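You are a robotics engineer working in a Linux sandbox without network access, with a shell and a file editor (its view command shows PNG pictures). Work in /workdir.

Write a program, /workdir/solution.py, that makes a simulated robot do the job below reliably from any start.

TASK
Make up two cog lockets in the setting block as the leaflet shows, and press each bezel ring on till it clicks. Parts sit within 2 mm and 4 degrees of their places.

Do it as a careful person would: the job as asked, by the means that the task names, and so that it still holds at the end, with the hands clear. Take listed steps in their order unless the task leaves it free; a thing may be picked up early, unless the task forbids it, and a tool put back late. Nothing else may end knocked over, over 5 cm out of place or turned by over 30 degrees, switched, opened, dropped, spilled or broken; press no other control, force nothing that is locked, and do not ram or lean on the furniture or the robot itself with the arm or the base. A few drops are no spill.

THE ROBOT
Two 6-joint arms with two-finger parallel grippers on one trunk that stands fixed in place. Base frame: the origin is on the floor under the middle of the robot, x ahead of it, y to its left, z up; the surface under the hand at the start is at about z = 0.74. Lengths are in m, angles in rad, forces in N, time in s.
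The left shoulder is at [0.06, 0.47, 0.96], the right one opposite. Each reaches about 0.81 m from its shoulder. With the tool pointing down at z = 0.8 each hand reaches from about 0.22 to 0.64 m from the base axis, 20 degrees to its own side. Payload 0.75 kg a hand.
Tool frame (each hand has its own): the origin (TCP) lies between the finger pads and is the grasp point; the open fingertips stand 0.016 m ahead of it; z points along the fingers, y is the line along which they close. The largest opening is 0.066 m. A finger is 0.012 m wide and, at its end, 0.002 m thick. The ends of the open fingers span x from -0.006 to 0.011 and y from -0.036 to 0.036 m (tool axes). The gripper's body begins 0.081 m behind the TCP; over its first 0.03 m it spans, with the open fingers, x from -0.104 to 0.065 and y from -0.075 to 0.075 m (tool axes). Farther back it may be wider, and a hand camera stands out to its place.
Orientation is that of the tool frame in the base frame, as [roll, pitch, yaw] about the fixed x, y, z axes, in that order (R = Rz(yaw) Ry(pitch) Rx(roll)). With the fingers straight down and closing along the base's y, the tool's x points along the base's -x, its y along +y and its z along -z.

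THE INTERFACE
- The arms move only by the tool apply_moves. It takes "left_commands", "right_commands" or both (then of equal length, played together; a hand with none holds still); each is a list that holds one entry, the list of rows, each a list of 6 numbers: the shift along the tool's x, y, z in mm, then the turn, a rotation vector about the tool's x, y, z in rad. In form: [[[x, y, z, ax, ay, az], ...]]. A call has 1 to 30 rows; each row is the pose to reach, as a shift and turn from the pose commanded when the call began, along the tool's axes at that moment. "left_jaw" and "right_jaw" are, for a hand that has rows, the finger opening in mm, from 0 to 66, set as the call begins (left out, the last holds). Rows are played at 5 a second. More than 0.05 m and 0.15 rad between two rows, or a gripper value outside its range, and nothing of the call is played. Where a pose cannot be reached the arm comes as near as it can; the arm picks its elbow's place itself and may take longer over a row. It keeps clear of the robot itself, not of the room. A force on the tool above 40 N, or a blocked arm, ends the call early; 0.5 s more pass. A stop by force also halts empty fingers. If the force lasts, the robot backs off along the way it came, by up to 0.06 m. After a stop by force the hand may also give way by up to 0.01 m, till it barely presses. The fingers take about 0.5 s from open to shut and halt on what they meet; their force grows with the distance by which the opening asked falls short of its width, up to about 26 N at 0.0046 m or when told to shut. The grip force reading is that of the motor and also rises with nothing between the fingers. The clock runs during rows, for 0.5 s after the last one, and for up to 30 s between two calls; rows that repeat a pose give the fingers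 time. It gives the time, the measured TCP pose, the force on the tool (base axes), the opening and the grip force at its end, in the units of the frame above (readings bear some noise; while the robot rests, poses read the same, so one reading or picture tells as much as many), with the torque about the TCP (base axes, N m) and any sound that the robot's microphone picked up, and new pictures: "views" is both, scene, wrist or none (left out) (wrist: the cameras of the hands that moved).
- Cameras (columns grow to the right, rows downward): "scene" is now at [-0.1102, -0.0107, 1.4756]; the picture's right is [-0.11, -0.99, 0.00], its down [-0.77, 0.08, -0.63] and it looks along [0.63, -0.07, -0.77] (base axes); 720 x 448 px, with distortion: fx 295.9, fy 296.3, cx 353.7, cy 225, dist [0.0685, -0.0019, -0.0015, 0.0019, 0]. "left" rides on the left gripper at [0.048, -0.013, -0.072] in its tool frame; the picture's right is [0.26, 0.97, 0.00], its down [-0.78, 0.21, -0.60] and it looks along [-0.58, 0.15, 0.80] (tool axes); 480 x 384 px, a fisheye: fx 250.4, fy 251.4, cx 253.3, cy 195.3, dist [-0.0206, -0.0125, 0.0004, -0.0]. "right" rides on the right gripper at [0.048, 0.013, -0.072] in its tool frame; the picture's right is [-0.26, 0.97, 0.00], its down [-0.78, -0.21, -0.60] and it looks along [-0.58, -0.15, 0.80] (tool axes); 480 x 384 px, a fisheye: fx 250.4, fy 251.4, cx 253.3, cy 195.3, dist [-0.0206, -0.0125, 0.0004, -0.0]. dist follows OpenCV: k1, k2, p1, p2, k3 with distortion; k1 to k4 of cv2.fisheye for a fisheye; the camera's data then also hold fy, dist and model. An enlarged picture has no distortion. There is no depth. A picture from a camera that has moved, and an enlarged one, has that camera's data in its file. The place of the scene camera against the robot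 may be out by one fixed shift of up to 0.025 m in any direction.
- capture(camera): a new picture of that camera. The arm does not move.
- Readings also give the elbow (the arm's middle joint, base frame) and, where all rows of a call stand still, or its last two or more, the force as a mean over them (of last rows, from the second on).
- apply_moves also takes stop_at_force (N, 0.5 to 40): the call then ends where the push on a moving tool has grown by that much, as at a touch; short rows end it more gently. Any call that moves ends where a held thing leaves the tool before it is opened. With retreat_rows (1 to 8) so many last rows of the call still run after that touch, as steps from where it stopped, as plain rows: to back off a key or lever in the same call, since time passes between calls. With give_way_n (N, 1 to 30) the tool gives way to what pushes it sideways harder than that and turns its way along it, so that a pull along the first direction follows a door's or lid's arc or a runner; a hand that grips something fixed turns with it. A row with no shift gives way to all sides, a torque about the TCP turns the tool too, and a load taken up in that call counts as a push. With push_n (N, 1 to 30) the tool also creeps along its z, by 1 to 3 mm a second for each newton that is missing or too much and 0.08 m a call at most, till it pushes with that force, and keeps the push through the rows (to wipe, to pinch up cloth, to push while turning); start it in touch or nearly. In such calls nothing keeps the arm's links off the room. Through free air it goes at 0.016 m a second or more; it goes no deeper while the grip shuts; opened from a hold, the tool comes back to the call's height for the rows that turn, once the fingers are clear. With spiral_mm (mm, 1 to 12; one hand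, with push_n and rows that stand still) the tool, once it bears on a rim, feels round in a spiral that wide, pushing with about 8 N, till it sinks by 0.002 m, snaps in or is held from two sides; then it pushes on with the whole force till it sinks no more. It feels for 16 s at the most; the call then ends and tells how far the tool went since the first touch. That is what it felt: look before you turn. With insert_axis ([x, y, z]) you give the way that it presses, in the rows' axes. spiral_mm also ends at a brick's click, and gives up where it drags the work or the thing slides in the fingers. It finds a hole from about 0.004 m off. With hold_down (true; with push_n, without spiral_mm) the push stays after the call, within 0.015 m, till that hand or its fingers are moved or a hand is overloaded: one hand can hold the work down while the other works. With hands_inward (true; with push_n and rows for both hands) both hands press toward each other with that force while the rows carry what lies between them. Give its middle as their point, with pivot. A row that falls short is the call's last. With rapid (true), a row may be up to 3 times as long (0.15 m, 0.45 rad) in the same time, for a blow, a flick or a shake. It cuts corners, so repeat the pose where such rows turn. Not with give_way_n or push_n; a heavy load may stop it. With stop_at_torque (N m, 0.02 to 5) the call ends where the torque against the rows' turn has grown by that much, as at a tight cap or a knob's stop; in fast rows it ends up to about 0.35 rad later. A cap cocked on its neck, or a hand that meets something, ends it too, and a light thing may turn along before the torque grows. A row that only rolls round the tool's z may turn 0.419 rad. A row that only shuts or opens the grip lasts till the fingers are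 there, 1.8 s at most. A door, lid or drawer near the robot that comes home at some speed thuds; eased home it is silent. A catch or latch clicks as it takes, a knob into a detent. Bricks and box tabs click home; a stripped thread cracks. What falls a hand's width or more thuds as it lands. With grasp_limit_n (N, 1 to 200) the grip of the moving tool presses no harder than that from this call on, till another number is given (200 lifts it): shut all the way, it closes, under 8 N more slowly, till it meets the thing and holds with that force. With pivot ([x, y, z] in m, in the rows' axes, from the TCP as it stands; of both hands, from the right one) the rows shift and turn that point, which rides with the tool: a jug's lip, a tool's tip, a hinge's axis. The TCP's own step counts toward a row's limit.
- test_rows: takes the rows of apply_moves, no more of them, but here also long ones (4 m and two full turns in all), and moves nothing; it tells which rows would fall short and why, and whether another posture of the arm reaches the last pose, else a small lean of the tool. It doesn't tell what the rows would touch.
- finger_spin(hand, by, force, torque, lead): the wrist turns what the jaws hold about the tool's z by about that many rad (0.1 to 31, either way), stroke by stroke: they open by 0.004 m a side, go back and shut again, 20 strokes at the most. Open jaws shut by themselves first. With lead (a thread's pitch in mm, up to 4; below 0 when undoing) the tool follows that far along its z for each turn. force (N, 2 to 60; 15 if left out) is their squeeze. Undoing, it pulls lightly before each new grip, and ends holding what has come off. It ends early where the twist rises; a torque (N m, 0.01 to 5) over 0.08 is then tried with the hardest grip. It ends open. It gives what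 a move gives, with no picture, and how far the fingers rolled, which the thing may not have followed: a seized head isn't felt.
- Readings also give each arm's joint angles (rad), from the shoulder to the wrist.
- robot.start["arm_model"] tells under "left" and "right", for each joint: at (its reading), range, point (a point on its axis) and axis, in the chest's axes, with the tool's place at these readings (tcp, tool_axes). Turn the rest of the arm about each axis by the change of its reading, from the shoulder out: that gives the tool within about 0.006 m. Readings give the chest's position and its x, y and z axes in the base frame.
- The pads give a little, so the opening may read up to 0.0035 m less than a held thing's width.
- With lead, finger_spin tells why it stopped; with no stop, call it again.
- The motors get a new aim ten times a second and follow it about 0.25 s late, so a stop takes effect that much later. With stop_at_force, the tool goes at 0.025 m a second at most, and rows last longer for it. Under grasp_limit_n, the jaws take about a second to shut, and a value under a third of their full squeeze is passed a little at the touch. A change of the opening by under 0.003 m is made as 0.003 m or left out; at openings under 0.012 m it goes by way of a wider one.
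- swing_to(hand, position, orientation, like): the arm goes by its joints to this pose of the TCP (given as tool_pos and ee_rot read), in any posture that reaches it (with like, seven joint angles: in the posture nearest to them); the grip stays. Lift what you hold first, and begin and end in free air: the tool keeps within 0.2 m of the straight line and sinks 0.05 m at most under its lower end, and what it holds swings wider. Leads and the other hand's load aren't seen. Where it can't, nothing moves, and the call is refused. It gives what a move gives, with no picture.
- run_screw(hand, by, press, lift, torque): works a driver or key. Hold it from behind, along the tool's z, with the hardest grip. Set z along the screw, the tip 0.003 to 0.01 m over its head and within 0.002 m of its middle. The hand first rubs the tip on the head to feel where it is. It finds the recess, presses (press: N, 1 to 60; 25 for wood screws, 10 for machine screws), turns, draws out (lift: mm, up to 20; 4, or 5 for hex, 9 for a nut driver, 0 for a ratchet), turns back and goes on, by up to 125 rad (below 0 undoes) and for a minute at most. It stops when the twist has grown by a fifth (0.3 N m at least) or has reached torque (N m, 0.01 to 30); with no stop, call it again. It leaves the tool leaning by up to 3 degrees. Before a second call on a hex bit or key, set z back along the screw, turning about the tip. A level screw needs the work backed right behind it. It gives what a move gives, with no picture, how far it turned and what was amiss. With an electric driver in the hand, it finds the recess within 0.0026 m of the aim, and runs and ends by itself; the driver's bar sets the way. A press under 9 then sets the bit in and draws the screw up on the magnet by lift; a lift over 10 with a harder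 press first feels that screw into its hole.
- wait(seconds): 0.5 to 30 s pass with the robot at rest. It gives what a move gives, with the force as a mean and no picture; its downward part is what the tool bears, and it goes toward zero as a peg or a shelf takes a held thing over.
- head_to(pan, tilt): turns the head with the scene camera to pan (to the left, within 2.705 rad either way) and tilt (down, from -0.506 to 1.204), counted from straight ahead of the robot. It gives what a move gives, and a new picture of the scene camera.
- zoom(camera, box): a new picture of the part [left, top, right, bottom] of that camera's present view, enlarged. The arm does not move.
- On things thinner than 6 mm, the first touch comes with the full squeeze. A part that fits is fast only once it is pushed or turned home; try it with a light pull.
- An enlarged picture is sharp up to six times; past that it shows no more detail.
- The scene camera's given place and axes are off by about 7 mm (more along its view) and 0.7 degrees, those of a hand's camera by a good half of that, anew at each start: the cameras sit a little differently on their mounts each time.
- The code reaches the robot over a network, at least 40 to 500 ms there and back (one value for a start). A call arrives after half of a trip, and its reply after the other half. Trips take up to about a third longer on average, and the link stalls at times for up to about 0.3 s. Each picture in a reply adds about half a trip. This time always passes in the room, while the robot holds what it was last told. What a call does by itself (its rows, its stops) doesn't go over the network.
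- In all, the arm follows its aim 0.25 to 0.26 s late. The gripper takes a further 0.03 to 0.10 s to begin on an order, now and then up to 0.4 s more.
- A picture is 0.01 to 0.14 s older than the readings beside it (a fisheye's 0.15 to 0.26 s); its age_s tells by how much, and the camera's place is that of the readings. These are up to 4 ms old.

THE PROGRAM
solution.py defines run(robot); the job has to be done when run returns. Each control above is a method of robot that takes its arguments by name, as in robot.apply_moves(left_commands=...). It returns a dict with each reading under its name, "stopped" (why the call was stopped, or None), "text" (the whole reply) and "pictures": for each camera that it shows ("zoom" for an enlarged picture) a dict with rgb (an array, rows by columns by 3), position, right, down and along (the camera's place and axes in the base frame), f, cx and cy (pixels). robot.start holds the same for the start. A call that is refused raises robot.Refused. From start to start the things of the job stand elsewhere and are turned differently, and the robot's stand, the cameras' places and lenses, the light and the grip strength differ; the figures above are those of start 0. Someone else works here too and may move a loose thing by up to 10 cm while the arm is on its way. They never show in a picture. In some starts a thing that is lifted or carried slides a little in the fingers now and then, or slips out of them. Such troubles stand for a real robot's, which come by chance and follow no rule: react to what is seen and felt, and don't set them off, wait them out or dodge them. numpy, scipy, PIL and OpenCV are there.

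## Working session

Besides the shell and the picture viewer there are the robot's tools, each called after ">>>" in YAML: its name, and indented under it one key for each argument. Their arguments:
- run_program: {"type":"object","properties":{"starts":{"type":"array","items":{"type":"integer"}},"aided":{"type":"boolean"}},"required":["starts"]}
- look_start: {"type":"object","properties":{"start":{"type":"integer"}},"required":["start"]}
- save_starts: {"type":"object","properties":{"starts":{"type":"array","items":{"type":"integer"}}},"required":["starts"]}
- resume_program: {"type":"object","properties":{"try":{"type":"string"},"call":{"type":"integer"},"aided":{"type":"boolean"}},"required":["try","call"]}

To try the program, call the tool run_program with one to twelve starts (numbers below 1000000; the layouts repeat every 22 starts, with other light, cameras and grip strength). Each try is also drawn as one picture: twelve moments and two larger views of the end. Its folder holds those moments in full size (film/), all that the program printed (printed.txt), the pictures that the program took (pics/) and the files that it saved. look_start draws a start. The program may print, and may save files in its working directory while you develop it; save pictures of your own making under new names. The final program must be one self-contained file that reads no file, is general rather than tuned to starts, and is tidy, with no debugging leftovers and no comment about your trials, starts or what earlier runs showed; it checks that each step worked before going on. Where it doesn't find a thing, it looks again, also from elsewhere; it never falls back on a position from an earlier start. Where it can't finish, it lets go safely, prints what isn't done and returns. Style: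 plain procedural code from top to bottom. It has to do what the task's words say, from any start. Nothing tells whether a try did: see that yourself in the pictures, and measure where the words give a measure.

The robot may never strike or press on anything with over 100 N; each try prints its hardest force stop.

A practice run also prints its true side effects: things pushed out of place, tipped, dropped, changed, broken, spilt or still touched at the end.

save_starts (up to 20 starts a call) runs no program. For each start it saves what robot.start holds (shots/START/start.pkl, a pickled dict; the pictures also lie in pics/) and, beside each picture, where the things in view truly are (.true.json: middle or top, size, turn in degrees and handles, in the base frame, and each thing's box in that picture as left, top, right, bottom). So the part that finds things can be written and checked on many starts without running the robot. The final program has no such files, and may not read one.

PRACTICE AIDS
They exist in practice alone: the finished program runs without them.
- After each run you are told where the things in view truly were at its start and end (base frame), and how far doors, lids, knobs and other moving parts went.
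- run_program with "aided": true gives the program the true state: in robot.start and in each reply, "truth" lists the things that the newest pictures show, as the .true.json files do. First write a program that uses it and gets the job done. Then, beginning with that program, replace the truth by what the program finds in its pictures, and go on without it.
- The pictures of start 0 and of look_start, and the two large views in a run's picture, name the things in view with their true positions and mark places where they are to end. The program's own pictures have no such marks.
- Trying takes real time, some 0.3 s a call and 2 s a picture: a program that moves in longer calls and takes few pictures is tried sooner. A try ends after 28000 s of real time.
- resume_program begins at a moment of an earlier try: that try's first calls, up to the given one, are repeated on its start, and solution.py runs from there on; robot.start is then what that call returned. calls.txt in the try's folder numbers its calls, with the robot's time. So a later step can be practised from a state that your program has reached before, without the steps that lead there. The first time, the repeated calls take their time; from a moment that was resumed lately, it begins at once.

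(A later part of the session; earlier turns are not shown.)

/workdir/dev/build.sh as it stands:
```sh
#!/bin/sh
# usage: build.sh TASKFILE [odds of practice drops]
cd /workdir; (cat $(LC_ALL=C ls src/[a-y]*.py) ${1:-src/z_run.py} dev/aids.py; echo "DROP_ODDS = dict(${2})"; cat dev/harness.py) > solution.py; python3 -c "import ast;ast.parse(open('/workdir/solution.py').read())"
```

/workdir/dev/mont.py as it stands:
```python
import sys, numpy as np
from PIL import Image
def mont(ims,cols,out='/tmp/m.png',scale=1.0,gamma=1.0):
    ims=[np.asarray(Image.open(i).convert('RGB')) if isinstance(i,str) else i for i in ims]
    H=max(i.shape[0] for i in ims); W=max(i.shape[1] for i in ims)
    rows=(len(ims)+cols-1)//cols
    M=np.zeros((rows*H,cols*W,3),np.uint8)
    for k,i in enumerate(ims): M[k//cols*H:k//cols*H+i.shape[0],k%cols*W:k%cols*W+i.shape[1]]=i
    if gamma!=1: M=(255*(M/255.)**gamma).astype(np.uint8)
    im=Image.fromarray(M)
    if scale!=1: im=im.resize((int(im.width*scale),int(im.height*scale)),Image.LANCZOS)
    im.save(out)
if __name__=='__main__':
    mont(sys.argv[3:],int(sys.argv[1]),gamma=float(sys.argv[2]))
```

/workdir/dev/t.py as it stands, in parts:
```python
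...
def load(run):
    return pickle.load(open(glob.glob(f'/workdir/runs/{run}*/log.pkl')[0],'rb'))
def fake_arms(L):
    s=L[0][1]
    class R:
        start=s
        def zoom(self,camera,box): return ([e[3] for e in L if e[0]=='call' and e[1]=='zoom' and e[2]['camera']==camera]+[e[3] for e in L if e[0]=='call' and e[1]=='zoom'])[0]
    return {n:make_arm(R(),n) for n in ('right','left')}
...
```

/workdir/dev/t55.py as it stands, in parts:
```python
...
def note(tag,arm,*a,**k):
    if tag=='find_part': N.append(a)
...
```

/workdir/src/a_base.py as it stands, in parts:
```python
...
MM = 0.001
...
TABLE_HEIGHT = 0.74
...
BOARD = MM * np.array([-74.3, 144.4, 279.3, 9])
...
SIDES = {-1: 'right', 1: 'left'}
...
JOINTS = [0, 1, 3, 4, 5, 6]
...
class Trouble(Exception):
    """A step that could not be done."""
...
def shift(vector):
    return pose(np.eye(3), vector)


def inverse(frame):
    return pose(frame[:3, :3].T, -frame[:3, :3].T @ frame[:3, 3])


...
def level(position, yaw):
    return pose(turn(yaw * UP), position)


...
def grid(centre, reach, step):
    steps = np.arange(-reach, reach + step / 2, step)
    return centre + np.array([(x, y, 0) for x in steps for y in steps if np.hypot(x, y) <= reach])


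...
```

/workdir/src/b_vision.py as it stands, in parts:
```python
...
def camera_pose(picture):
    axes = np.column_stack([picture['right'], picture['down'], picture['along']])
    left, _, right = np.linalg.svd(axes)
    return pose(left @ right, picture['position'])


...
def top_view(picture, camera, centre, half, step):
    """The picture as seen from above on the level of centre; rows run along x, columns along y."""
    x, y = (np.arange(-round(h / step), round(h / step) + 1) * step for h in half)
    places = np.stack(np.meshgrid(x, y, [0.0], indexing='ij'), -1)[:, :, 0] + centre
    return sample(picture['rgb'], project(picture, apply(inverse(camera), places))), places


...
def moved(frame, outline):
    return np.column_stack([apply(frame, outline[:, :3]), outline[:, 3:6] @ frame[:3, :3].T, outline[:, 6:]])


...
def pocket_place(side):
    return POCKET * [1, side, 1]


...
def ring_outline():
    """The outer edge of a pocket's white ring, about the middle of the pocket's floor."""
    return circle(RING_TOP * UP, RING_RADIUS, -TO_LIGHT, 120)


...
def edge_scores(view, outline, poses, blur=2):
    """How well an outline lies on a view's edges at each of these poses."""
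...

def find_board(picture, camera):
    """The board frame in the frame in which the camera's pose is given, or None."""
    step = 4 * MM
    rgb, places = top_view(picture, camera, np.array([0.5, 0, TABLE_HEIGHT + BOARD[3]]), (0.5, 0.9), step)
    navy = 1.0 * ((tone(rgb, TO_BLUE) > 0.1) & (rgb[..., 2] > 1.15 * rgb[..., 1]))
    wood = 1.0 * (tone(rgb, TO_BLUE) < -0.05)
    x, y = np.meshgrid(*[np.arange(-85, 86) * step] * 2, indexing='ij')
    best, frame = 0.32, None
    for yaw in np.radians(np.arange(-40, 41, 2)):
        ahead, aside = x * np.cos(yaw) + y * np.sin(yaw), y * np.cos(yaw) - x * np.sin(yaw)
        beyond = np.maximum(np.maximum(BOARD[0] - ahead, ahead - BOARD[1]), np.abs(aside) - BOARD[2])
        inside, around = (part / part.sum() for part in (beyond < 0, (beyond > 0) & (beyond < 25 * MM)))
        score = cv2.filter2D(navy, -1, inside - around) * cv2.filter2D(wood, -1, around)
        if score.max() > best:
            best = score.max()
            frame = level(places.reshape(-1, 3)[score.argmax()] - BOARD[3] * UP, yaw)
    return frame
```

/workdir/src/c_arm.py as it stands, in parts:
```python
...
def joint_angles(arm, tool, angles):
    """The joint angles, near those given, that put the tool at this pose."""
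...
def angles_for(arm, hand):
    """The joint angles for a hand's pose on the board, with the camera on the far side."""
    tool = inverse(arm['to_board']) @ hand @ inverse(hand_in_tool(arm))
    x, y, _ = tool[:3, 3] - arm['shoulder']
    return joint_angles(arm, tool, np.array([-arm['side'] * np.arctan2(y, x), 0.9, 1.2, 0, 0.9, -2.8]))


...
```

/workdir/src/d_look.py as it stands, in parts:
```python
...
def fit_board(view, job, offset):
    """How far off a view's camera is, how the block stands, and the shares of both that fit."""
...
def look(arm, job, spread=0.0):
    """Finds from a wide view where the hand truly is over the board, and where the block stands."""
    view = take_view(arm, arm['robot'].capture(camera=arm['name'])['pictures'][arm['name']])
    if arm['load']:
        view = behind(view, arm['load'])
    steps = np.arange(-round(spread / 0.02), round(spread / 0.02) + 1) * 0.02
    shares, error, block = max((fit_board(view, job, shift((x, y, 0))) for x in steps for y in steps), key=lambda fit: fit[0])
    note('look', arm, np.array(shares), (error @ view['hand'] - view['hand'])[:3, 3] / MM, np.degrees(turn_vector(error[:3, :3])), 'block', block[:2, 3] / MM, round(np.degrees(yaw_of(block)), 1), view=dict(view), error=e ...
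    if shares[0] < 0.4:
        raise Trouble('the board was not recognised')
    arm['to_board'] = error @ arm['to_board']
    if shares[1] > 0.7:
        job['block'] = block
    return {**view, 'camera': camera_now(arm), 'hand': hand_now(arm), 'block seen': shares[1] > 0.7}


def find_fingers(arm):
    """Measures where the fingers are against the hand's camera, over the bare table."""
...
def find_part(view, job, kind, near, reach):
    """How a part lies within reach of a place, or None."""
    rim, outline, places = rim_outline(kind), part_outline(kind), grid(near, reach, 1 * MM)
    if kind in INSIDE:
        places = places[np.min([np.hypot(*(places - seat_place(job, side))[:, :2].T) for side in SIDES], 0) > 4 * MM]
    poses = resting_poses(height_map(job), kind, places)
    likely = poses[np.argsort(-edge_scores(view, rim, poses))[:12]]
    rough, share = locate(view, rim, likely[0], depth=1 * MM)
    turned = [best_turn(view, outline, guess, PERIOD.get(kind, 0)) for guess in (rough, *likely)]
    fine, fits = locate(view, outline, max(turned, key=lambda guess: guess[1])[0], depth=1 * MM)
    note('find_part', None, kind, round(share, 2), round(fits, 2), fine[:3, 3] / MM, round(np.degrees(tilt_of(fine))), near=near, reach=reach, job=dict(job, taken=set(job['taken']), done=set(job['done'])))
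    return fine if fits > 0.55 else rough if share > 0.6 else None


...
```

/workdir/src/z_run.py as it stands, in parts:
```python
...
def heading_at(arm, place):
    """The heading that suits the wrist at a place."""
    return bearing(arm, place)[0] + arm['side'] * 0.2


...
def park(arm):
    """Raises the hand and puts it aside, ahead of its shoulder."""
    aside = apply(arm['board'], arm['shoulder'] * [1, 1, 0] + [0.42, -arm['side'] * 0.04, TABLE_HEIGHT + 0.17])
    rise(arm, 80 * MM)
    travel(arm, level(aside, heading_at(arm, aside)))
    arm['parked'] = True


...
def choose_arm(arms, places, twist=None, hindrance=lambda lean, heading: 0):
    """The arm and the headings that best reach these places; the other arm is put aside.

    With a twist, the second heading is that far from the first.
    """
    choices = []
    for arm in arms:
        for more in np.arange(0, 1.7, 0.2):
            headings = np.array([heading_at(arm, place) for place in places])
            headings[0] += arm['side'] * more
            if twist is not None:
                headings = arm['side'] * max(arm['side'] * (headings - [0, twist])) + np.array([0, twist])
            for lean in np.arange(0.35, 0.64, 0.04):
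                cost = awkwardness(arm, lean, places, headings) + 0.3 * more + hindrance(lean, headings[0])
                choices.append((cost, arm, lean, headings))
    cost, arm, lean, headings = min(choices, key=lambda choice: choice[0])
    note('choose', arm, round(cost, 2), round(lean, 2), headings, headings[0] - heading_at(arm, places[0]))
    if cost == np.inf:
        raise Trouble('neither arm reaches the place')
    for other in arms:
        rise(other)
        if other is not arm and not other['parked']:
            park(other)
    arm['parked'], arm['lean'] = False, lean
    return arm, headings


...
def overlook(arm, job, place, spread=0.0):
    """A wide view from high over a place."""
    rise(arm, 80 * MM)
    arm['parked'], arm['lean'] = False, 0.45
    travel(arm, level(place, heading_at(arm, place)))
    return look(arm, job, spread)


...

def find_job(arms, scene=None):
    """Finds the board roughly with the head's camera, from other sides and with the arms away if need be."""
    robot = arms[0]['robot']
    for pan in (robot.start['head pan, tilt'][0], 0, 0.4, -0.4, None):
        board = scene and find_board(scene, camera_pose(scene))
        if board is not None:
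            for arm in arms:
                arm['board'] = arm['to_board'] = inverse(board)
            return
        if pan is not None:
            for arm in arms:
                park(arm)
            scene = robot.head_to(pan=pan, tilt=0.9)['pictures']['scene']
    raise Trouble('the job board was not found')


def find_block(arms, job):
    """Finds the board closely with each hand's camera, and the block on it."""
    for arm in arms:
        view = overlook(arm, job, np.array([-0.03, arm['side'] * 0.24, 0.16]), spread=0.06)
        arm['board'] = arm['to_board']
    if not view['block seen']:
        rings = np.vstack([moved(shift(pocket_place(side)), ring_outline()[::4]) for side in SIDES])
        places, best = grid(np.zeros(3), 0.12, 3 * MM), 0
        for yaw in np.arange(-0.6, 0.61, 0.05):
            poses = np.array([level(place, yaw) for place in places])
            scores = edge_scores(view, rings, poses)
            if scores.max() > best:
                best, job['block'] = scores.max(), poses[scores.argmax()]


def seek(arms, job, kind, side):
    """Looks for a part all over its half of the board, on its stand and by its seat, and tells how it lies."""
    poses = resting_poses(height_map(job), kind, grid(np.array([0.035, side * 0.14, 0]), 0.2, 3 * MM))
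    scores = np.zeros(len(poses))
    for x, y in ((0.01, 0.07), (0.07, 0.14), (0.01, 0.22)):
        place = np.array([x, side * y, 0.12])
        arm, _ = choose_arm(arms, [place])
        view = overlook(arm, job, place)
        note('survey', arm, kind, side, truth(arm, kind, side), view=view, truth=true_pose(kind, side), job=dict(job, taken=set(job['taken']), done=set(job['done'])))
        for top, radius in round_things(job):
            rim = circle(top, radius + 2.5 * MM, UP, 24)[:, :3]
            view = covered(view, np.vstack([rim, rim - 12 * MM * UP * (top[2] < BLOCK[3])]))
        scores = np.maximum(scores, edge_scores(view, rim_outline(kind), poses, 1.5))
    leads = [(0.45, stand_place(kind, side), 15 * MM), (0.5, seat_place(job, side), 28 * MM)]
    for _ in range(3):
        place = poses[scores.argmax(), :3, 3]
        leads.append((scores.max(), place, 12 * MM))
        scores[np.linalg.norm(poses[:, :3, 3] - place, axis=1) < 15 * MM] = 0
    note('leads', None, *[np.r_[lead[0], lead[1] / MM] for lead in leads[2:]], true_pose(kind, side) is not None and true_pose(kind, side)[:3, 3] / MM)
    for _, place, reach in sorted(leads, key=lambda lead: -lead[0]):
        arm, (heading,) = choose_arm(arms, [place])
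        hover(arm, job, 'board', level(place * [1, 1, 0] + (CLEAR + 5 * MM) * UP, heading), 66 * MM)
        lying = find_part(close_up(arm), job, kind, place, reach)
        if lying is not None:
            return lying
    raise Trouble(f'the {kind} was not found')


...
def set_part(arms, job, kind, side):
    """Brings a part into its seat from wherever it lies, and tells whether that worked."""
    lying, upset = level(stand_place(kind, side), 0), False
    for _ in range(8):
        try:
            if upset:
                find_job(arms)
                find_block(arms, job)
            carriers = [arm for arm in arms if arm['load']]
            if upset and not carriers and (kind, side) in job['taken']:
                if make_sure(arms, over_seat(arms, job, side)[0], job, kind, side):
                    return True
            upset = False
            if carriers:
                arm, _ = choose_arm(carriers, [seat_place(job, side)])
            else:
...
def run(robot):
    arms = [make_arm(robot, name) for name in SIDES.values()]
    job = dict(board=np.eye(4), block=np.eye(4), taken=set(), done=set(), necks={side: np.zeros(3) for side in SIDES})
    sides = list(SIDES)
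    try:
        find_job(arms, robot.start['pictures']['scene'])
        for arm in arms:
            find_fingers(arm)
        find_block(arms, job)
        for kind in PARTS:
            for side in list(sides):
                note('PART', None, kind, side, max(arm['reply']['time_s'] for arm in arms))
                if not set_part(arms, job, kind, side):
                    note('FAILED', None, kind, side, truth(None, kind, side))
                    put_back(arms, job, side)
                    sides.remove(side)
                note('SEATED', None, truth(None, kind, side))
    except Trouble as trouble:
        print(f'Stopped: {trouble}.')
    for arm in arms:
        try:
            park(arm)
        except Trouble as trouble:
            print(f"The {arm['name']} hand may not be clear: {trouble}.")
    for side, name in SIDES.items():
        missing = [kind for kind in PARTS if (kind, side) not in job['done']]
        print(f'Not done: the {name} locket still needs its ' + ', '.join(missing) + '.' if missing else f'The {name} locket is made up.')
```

```bash
cd /workdir && sed -i 's/return fine if fits > 0.55 else rough if share > 0.6 else None/return fine if fits > 0.67 else rough if share > 0.6 else None/' src/d_look.py && cat > dev/t57.py <<'E'
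exec(open('/workdir/dev/t.py').read())
exec(open('/workdir/src/z_run.py').read())
L=load('028_start48'); A=fake_arms(L)
print(np.array(L[0][1]['arm_model']['left']['range'])[JOINTS].T)
for n,a in A.items():
    a['board']=a['to_board']=inverse(level([0.482,-0.1,0.74],0))
    for place in ([0.089,a['side']*0.181,0.012],[0.0,a['side']*0.045,0.04],[0.089,a['side']*0.06,0.012]):
      for lean in (0.2,0.35):
        a['lean']=lean
        print(n,place,lean)
        for more in (-0.4,0,0.8,1.6,2.0,2.4,2.8):
            try: q=angles_for(a,level(place,heading_at(a,place)+a['side']*more))
            except Trouble: q=None
            if n=='left' or more in(0,2.4): print('   ',more,round(heading_at(a,place)+a['side']*more,2),q)
E
python3 dev/t57.py | head -62
```

```text
[[-3.05 -1.82  0.03 -3.05 -1.83 -3.05]
 [ 3.05  1.22  3.11  3.05  2.2   3.05]]
right [0.089, -0.181, 0.012] 0.2
    0 0.15 [ 0.37  0.78  1.38 -0.06  0.79 -2.89]
    2.4 -2.25 [ 0.39  1.09  0.77 -0.1   1.47 -0.49]
right [0.089, -0.181, 0.012] 0.35
    0 0.15 [ 0.38  0.72  1.55 -0.15  0.54 -2.79]
    2.4 -2.25 None
right [0.0, -0.045, 0.04] 0.2
    0 0.46 [ 0.67  0.7   1.44 -0.06  0.81 -2.89]
    2.4 -1.94 [ 0.69  0.98  0.89 -0.1   1.45 -0.48]
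right [0.0, -0.045, 0.04] 0.35
    0 0.46 [ 0.69  0.63  1.61 -0.15  0.57 -2.8 ]
    2.4 -1.94 [ 0.72  1.17  0.54 -0.16  1.75 -0.48]
right [0.089, -0.06, 0.012] 0.2
    0 0.35 [ 0.56  0.97  1.01 -0.05  0.97 -2.9 ]
    2.4 -2.05 None
right [0.089, -0.06, 0.012] 0.35
    0 0.35 [ 0.57  0.87  1.23 -0.12  0.7  -2.84]
    2.4 -2.05 None
left [0.089, 0.181, 0.012] 0.2
    -0.4 -0.85 [ 0.64  1.24  0.45  0.04  1.25 -3.37]
    0 -0.45 [ 0.66  1.24  0.45 -0.04  1.25 -2.92]
    0.8 0.35 None
    1.6 1.15 None
    2.0 1.55 None
    2.4 1.95 None
    2.8 2.35 None
left [0.089, 0.181, 0.012] 0.35
    -0.4 -0.85 [ 0.62  1.04  0.88  0.1   0.88 -3.42]
    0 -0.45 [ 0.68  1.04  0.88 -0.1   0.87 -2.87]
    0.8 0.35 [ 0.75  1.36  0.25 -0.32  1.38 -2.  ]
    1.6 1.15 None
    2.0 1.55 None
    2.4 1.95 None
    2.8 2.35 None
left [0.0, 0.045, 0.04] 0.2
    -0.4 -1.09 None
    0 -0.69 None
    0.8 0.11 None
    1.6 0.91 None
    2.0 1.31 None
    2.4 1.71 None
    2.8 2.11 None
left [0.0, 0.045, 0.04] 0.35
    -0.4 -1.09 [ 0.87  1.23  0.42  0.08  1.16 -3.39]
    0 -0.69 [ 0.92  1.23  0.42 -0.08  1.16 -2.9 ]
    0.8 0.11 None
    1.6 0.91 None
    2.0 1.31 None
    2.4 1.71 None
    2.8 2.11 None
left [0.089, 0.06, 0.012] 0.2
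    -0.4 -0.98 None
    0 -0.58 None
    0.8 0.22 None
    1.6 1.02 None
    2.0 1.42 None
    2.4 1.82 None
    2.8 2.22 None
left [0.089, 0.06, 0.012] 0.35
    -0.4 -0.98 None
```

```bash
cd /workdir && python3 - <<'E'
p='src/c_arm.py'; s=open(p).read()
s=s.replace("""    return joint_angles(arm, tool, np.array([-arm['side'] * np.arctan2(y, x), 0.9, 1.2, 0, 0.9, -2.8]))
""","""    angles = joint_angles(arm, tool, np.array([-arm['side'] * np.arctan2(y, x), 0.9, 1.2, 0, 0.9, -2.8]))
    return angles + [0, 0, 0, 0, 0, 2 * np.pi * (angles[5] < -3.5)]
""")
open(p,'w').write(s)
p='src/z_run.py'; s=open(p).read()
s=s.replace("for more in np.arange(0, 1.7, 0.2):","for more in (*np.arange(0, 1.7, 0.2), -1.0, -1.2):")
s=s.replace("+ 0.3 * more + hindrance","+ max(0.3 * more, -0.6 * more) + hindrance")
old=s[s.index("def find_job("):s.index("def seek(")]
s=s.replace(old,'''def find_job(arms, scene=None):
    """Finds the board roughly with the head's camera, from other sides and with the arms away if need be."""
    robot = arms[0]['robot']
    pans = [0, 0.4, -0.4]
    while (board := scene and find_board(scene, camera_pose(scene))) is None:
        if not pans:
            raise Trouble('the job board was not found')
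        for arm in arms:
            park(arm)
        scene = robot.head_to(pan=pans.pop(0), tilt=0.9)['pictures']['scene']
    for arm in arms:
        arm['board'] = arm['to_board'] = inverse(board)


def find_block(arms, job):
    """Finds the board closely with each hand's camera, and the block on it."""
    for arm in arms:
        overlook(arm, job, np.array([-0.03, arm['side'] * 0.24, 0.16]), spread=0.06)
        arm['board'] = arm['to_board']
    place = np.array([-0.02, 0, 0.12])
    view = overlook(choose_arm(arms, [place])[0], job, place)
    if not view['block seen']:
        rings = np.vstack([moved(shift(pocket_place(side)), ring_outline()[::4]) for side in SIDES])
        poses = np.array([[level(place, yaw) for place in grid(0, 0.12, 3 * MM)] for yaw in np.arange(-0.6, 0.61, 0.05)])
        scores = np.array([edge_scores(view, rings, row) for row in poses])
        shares, _, block = fit_board(view, dict(job, block=poses.reshape(-1, 4, 4)[scores.argmax()]), np.eye(4))
        note('find_block', None, scores.max(), shares, block[:2, 3] / MM)
        if shares[1] > 0.7:
            job['block'] = block


''')
s=s.replace("""        find_job(arms, robot.start['pictures']['scene'])
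        for arm in arms:
            find_fingers(arm)
        find_block(arms, job)
""","""        find_job(arms, robot.start['pictures']['scene'])
        find_block(arms, job)
        for arm in arms:
            find_fingers(arm)
""")
open(p,'w').write(s)
E
python3 -V; grep -n "def find_fingers" -A8 src/d_look.py
```

```text
Python 3.13.15
62:def find_fingers(arm):
63-    """Measures where the fingers are against the hand's camera, over the bare table."""
64-    arm['lean'] = 0.15
65-    for aside, height in ((0.26, 0.12), (0.18, 0.12), (0.26, 0.16), (0.32, 0.14)):
66-        place = np.array([-0.135, arm['side'] * aside, height])
67-        hand = level(place, bearing(arm, place)[0] + arm['side'] * 0.25)
68-        travel(arm, shift(0.08 * UP) @ hand, jaw=45 * MM)
69-        travel(arm, hand)
70-        picture = arm['robot'].zoom(camera=arm['name'], box=ZOOM_BOX)['pictures']['zoom']
```

```bash
cd /workdir && python3 - <<'E'
p='src/z_run.py'; s=open(p).read()
old=s[s.index("def find_job("):s.index("    place = np.array([-0.02, 0, 0.12])")]
s=s.replace(old,'''def find_job(arms, job, scene=None):
    """Finds the board roughly with the head's camera and then closely with each hand's."""
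    for pan in (0.2, 0, -0.3, 0.4):
        if scene is None:
            for arm in arms:
                park(arm)
            scene = arms[0]['robot'].head_to(pan=pan, tilt=0.9)['pictures']['scene']
        try:
            board = inverse(find_board(scene))
            for arm in arms:
                arm['board'] = arm['to_board'] = board
                overlook(arm, job, np.array([-0.03, arm['side'] * 0.24, 0.16]), spread=0.06)
                arm['board'] = arm['to_board']
            return
        except Trouble as trouble:
            print(f'Looking again: {trouble}.')
            scene = None
    raise Trouble('the job board was not found')


def find_block(arms, job):
    """Finds the setting block, wherever it stands on the board."""
''')
s=s.replace("""        find_job(arms, robot.start['pictures']['scene'])
        find_block(arms, job)
        for arm in arms:
            find_fingers(arm)
""","""        find_job(arms, job, robot.start['pictures']['scene'])
        for arm in arms:
            find_fingers(arm)
        find_block(arms, job)
""").replace("                find_job(arms)\n","                find_job(arms, job)\n")
open(p,'w').write(s)
p='src/b_vision.py'; s=open(p).read()
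s=s.replace('''def find_board(picture, camera):
    """The board frame in the frame in which the camera's pose is given, or None."""
    step = 4 * MM
    rgb, places = top_view(picture, camera, np.array([0.5, 0, TABLE_HEIGHT + BOARD[3]]), (0.5, 0.9), step)''','''def find_board(picture):
    """The board frame in the base frame, roughly, from a picture of the head's camera."""
    step, middle = 4 * MM, np.array([0.5, 0, TABLE_HEIGHT + BOARD[3]])
    rgb, places = top_view(picture, camera_pose(picture), middle, (0.5, 0.9), step)''')
s=s.replace("""yaw)
    return frame
""","""yaw)
    if frame is None:
        raise Trouble('the job board is not in view')
    return frame
""")
open(p,'w').write(s)
p='src/d_look.py'; s=open(p).read()
s=s.replace("if shares[0] < 0.4:","if shares[0] < (0.75 if spread else 0.4):")
s=s.replace("    arm['lean'] = 0.15\n","    arm['lean'] = 0.15\n")
open(p,'w').write(s)
E
grep -h "look" runs/024*/notes.txt runs/02[68]*/notes.txt | head -0; for r in runs/024* runs/026*; do grep -m2 " look " $r/notes.txt | awk '{printf "%s ", $4}'; done; echo; sh dev/build.sh
```

```text
[0.99 [0.99 [0.91 [0.99 [0.98 [1. [0.96 [1. [0.98 [0.99 [0.97 [0.99 [0.95 [1. [0.93 [1. [0.99 [1. [0.9 [0.96 [0.99 [1. [0.99 [1. [0.93 [1. [0.89 [0.97 [0.98 [1. [0.99 [1. 
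```

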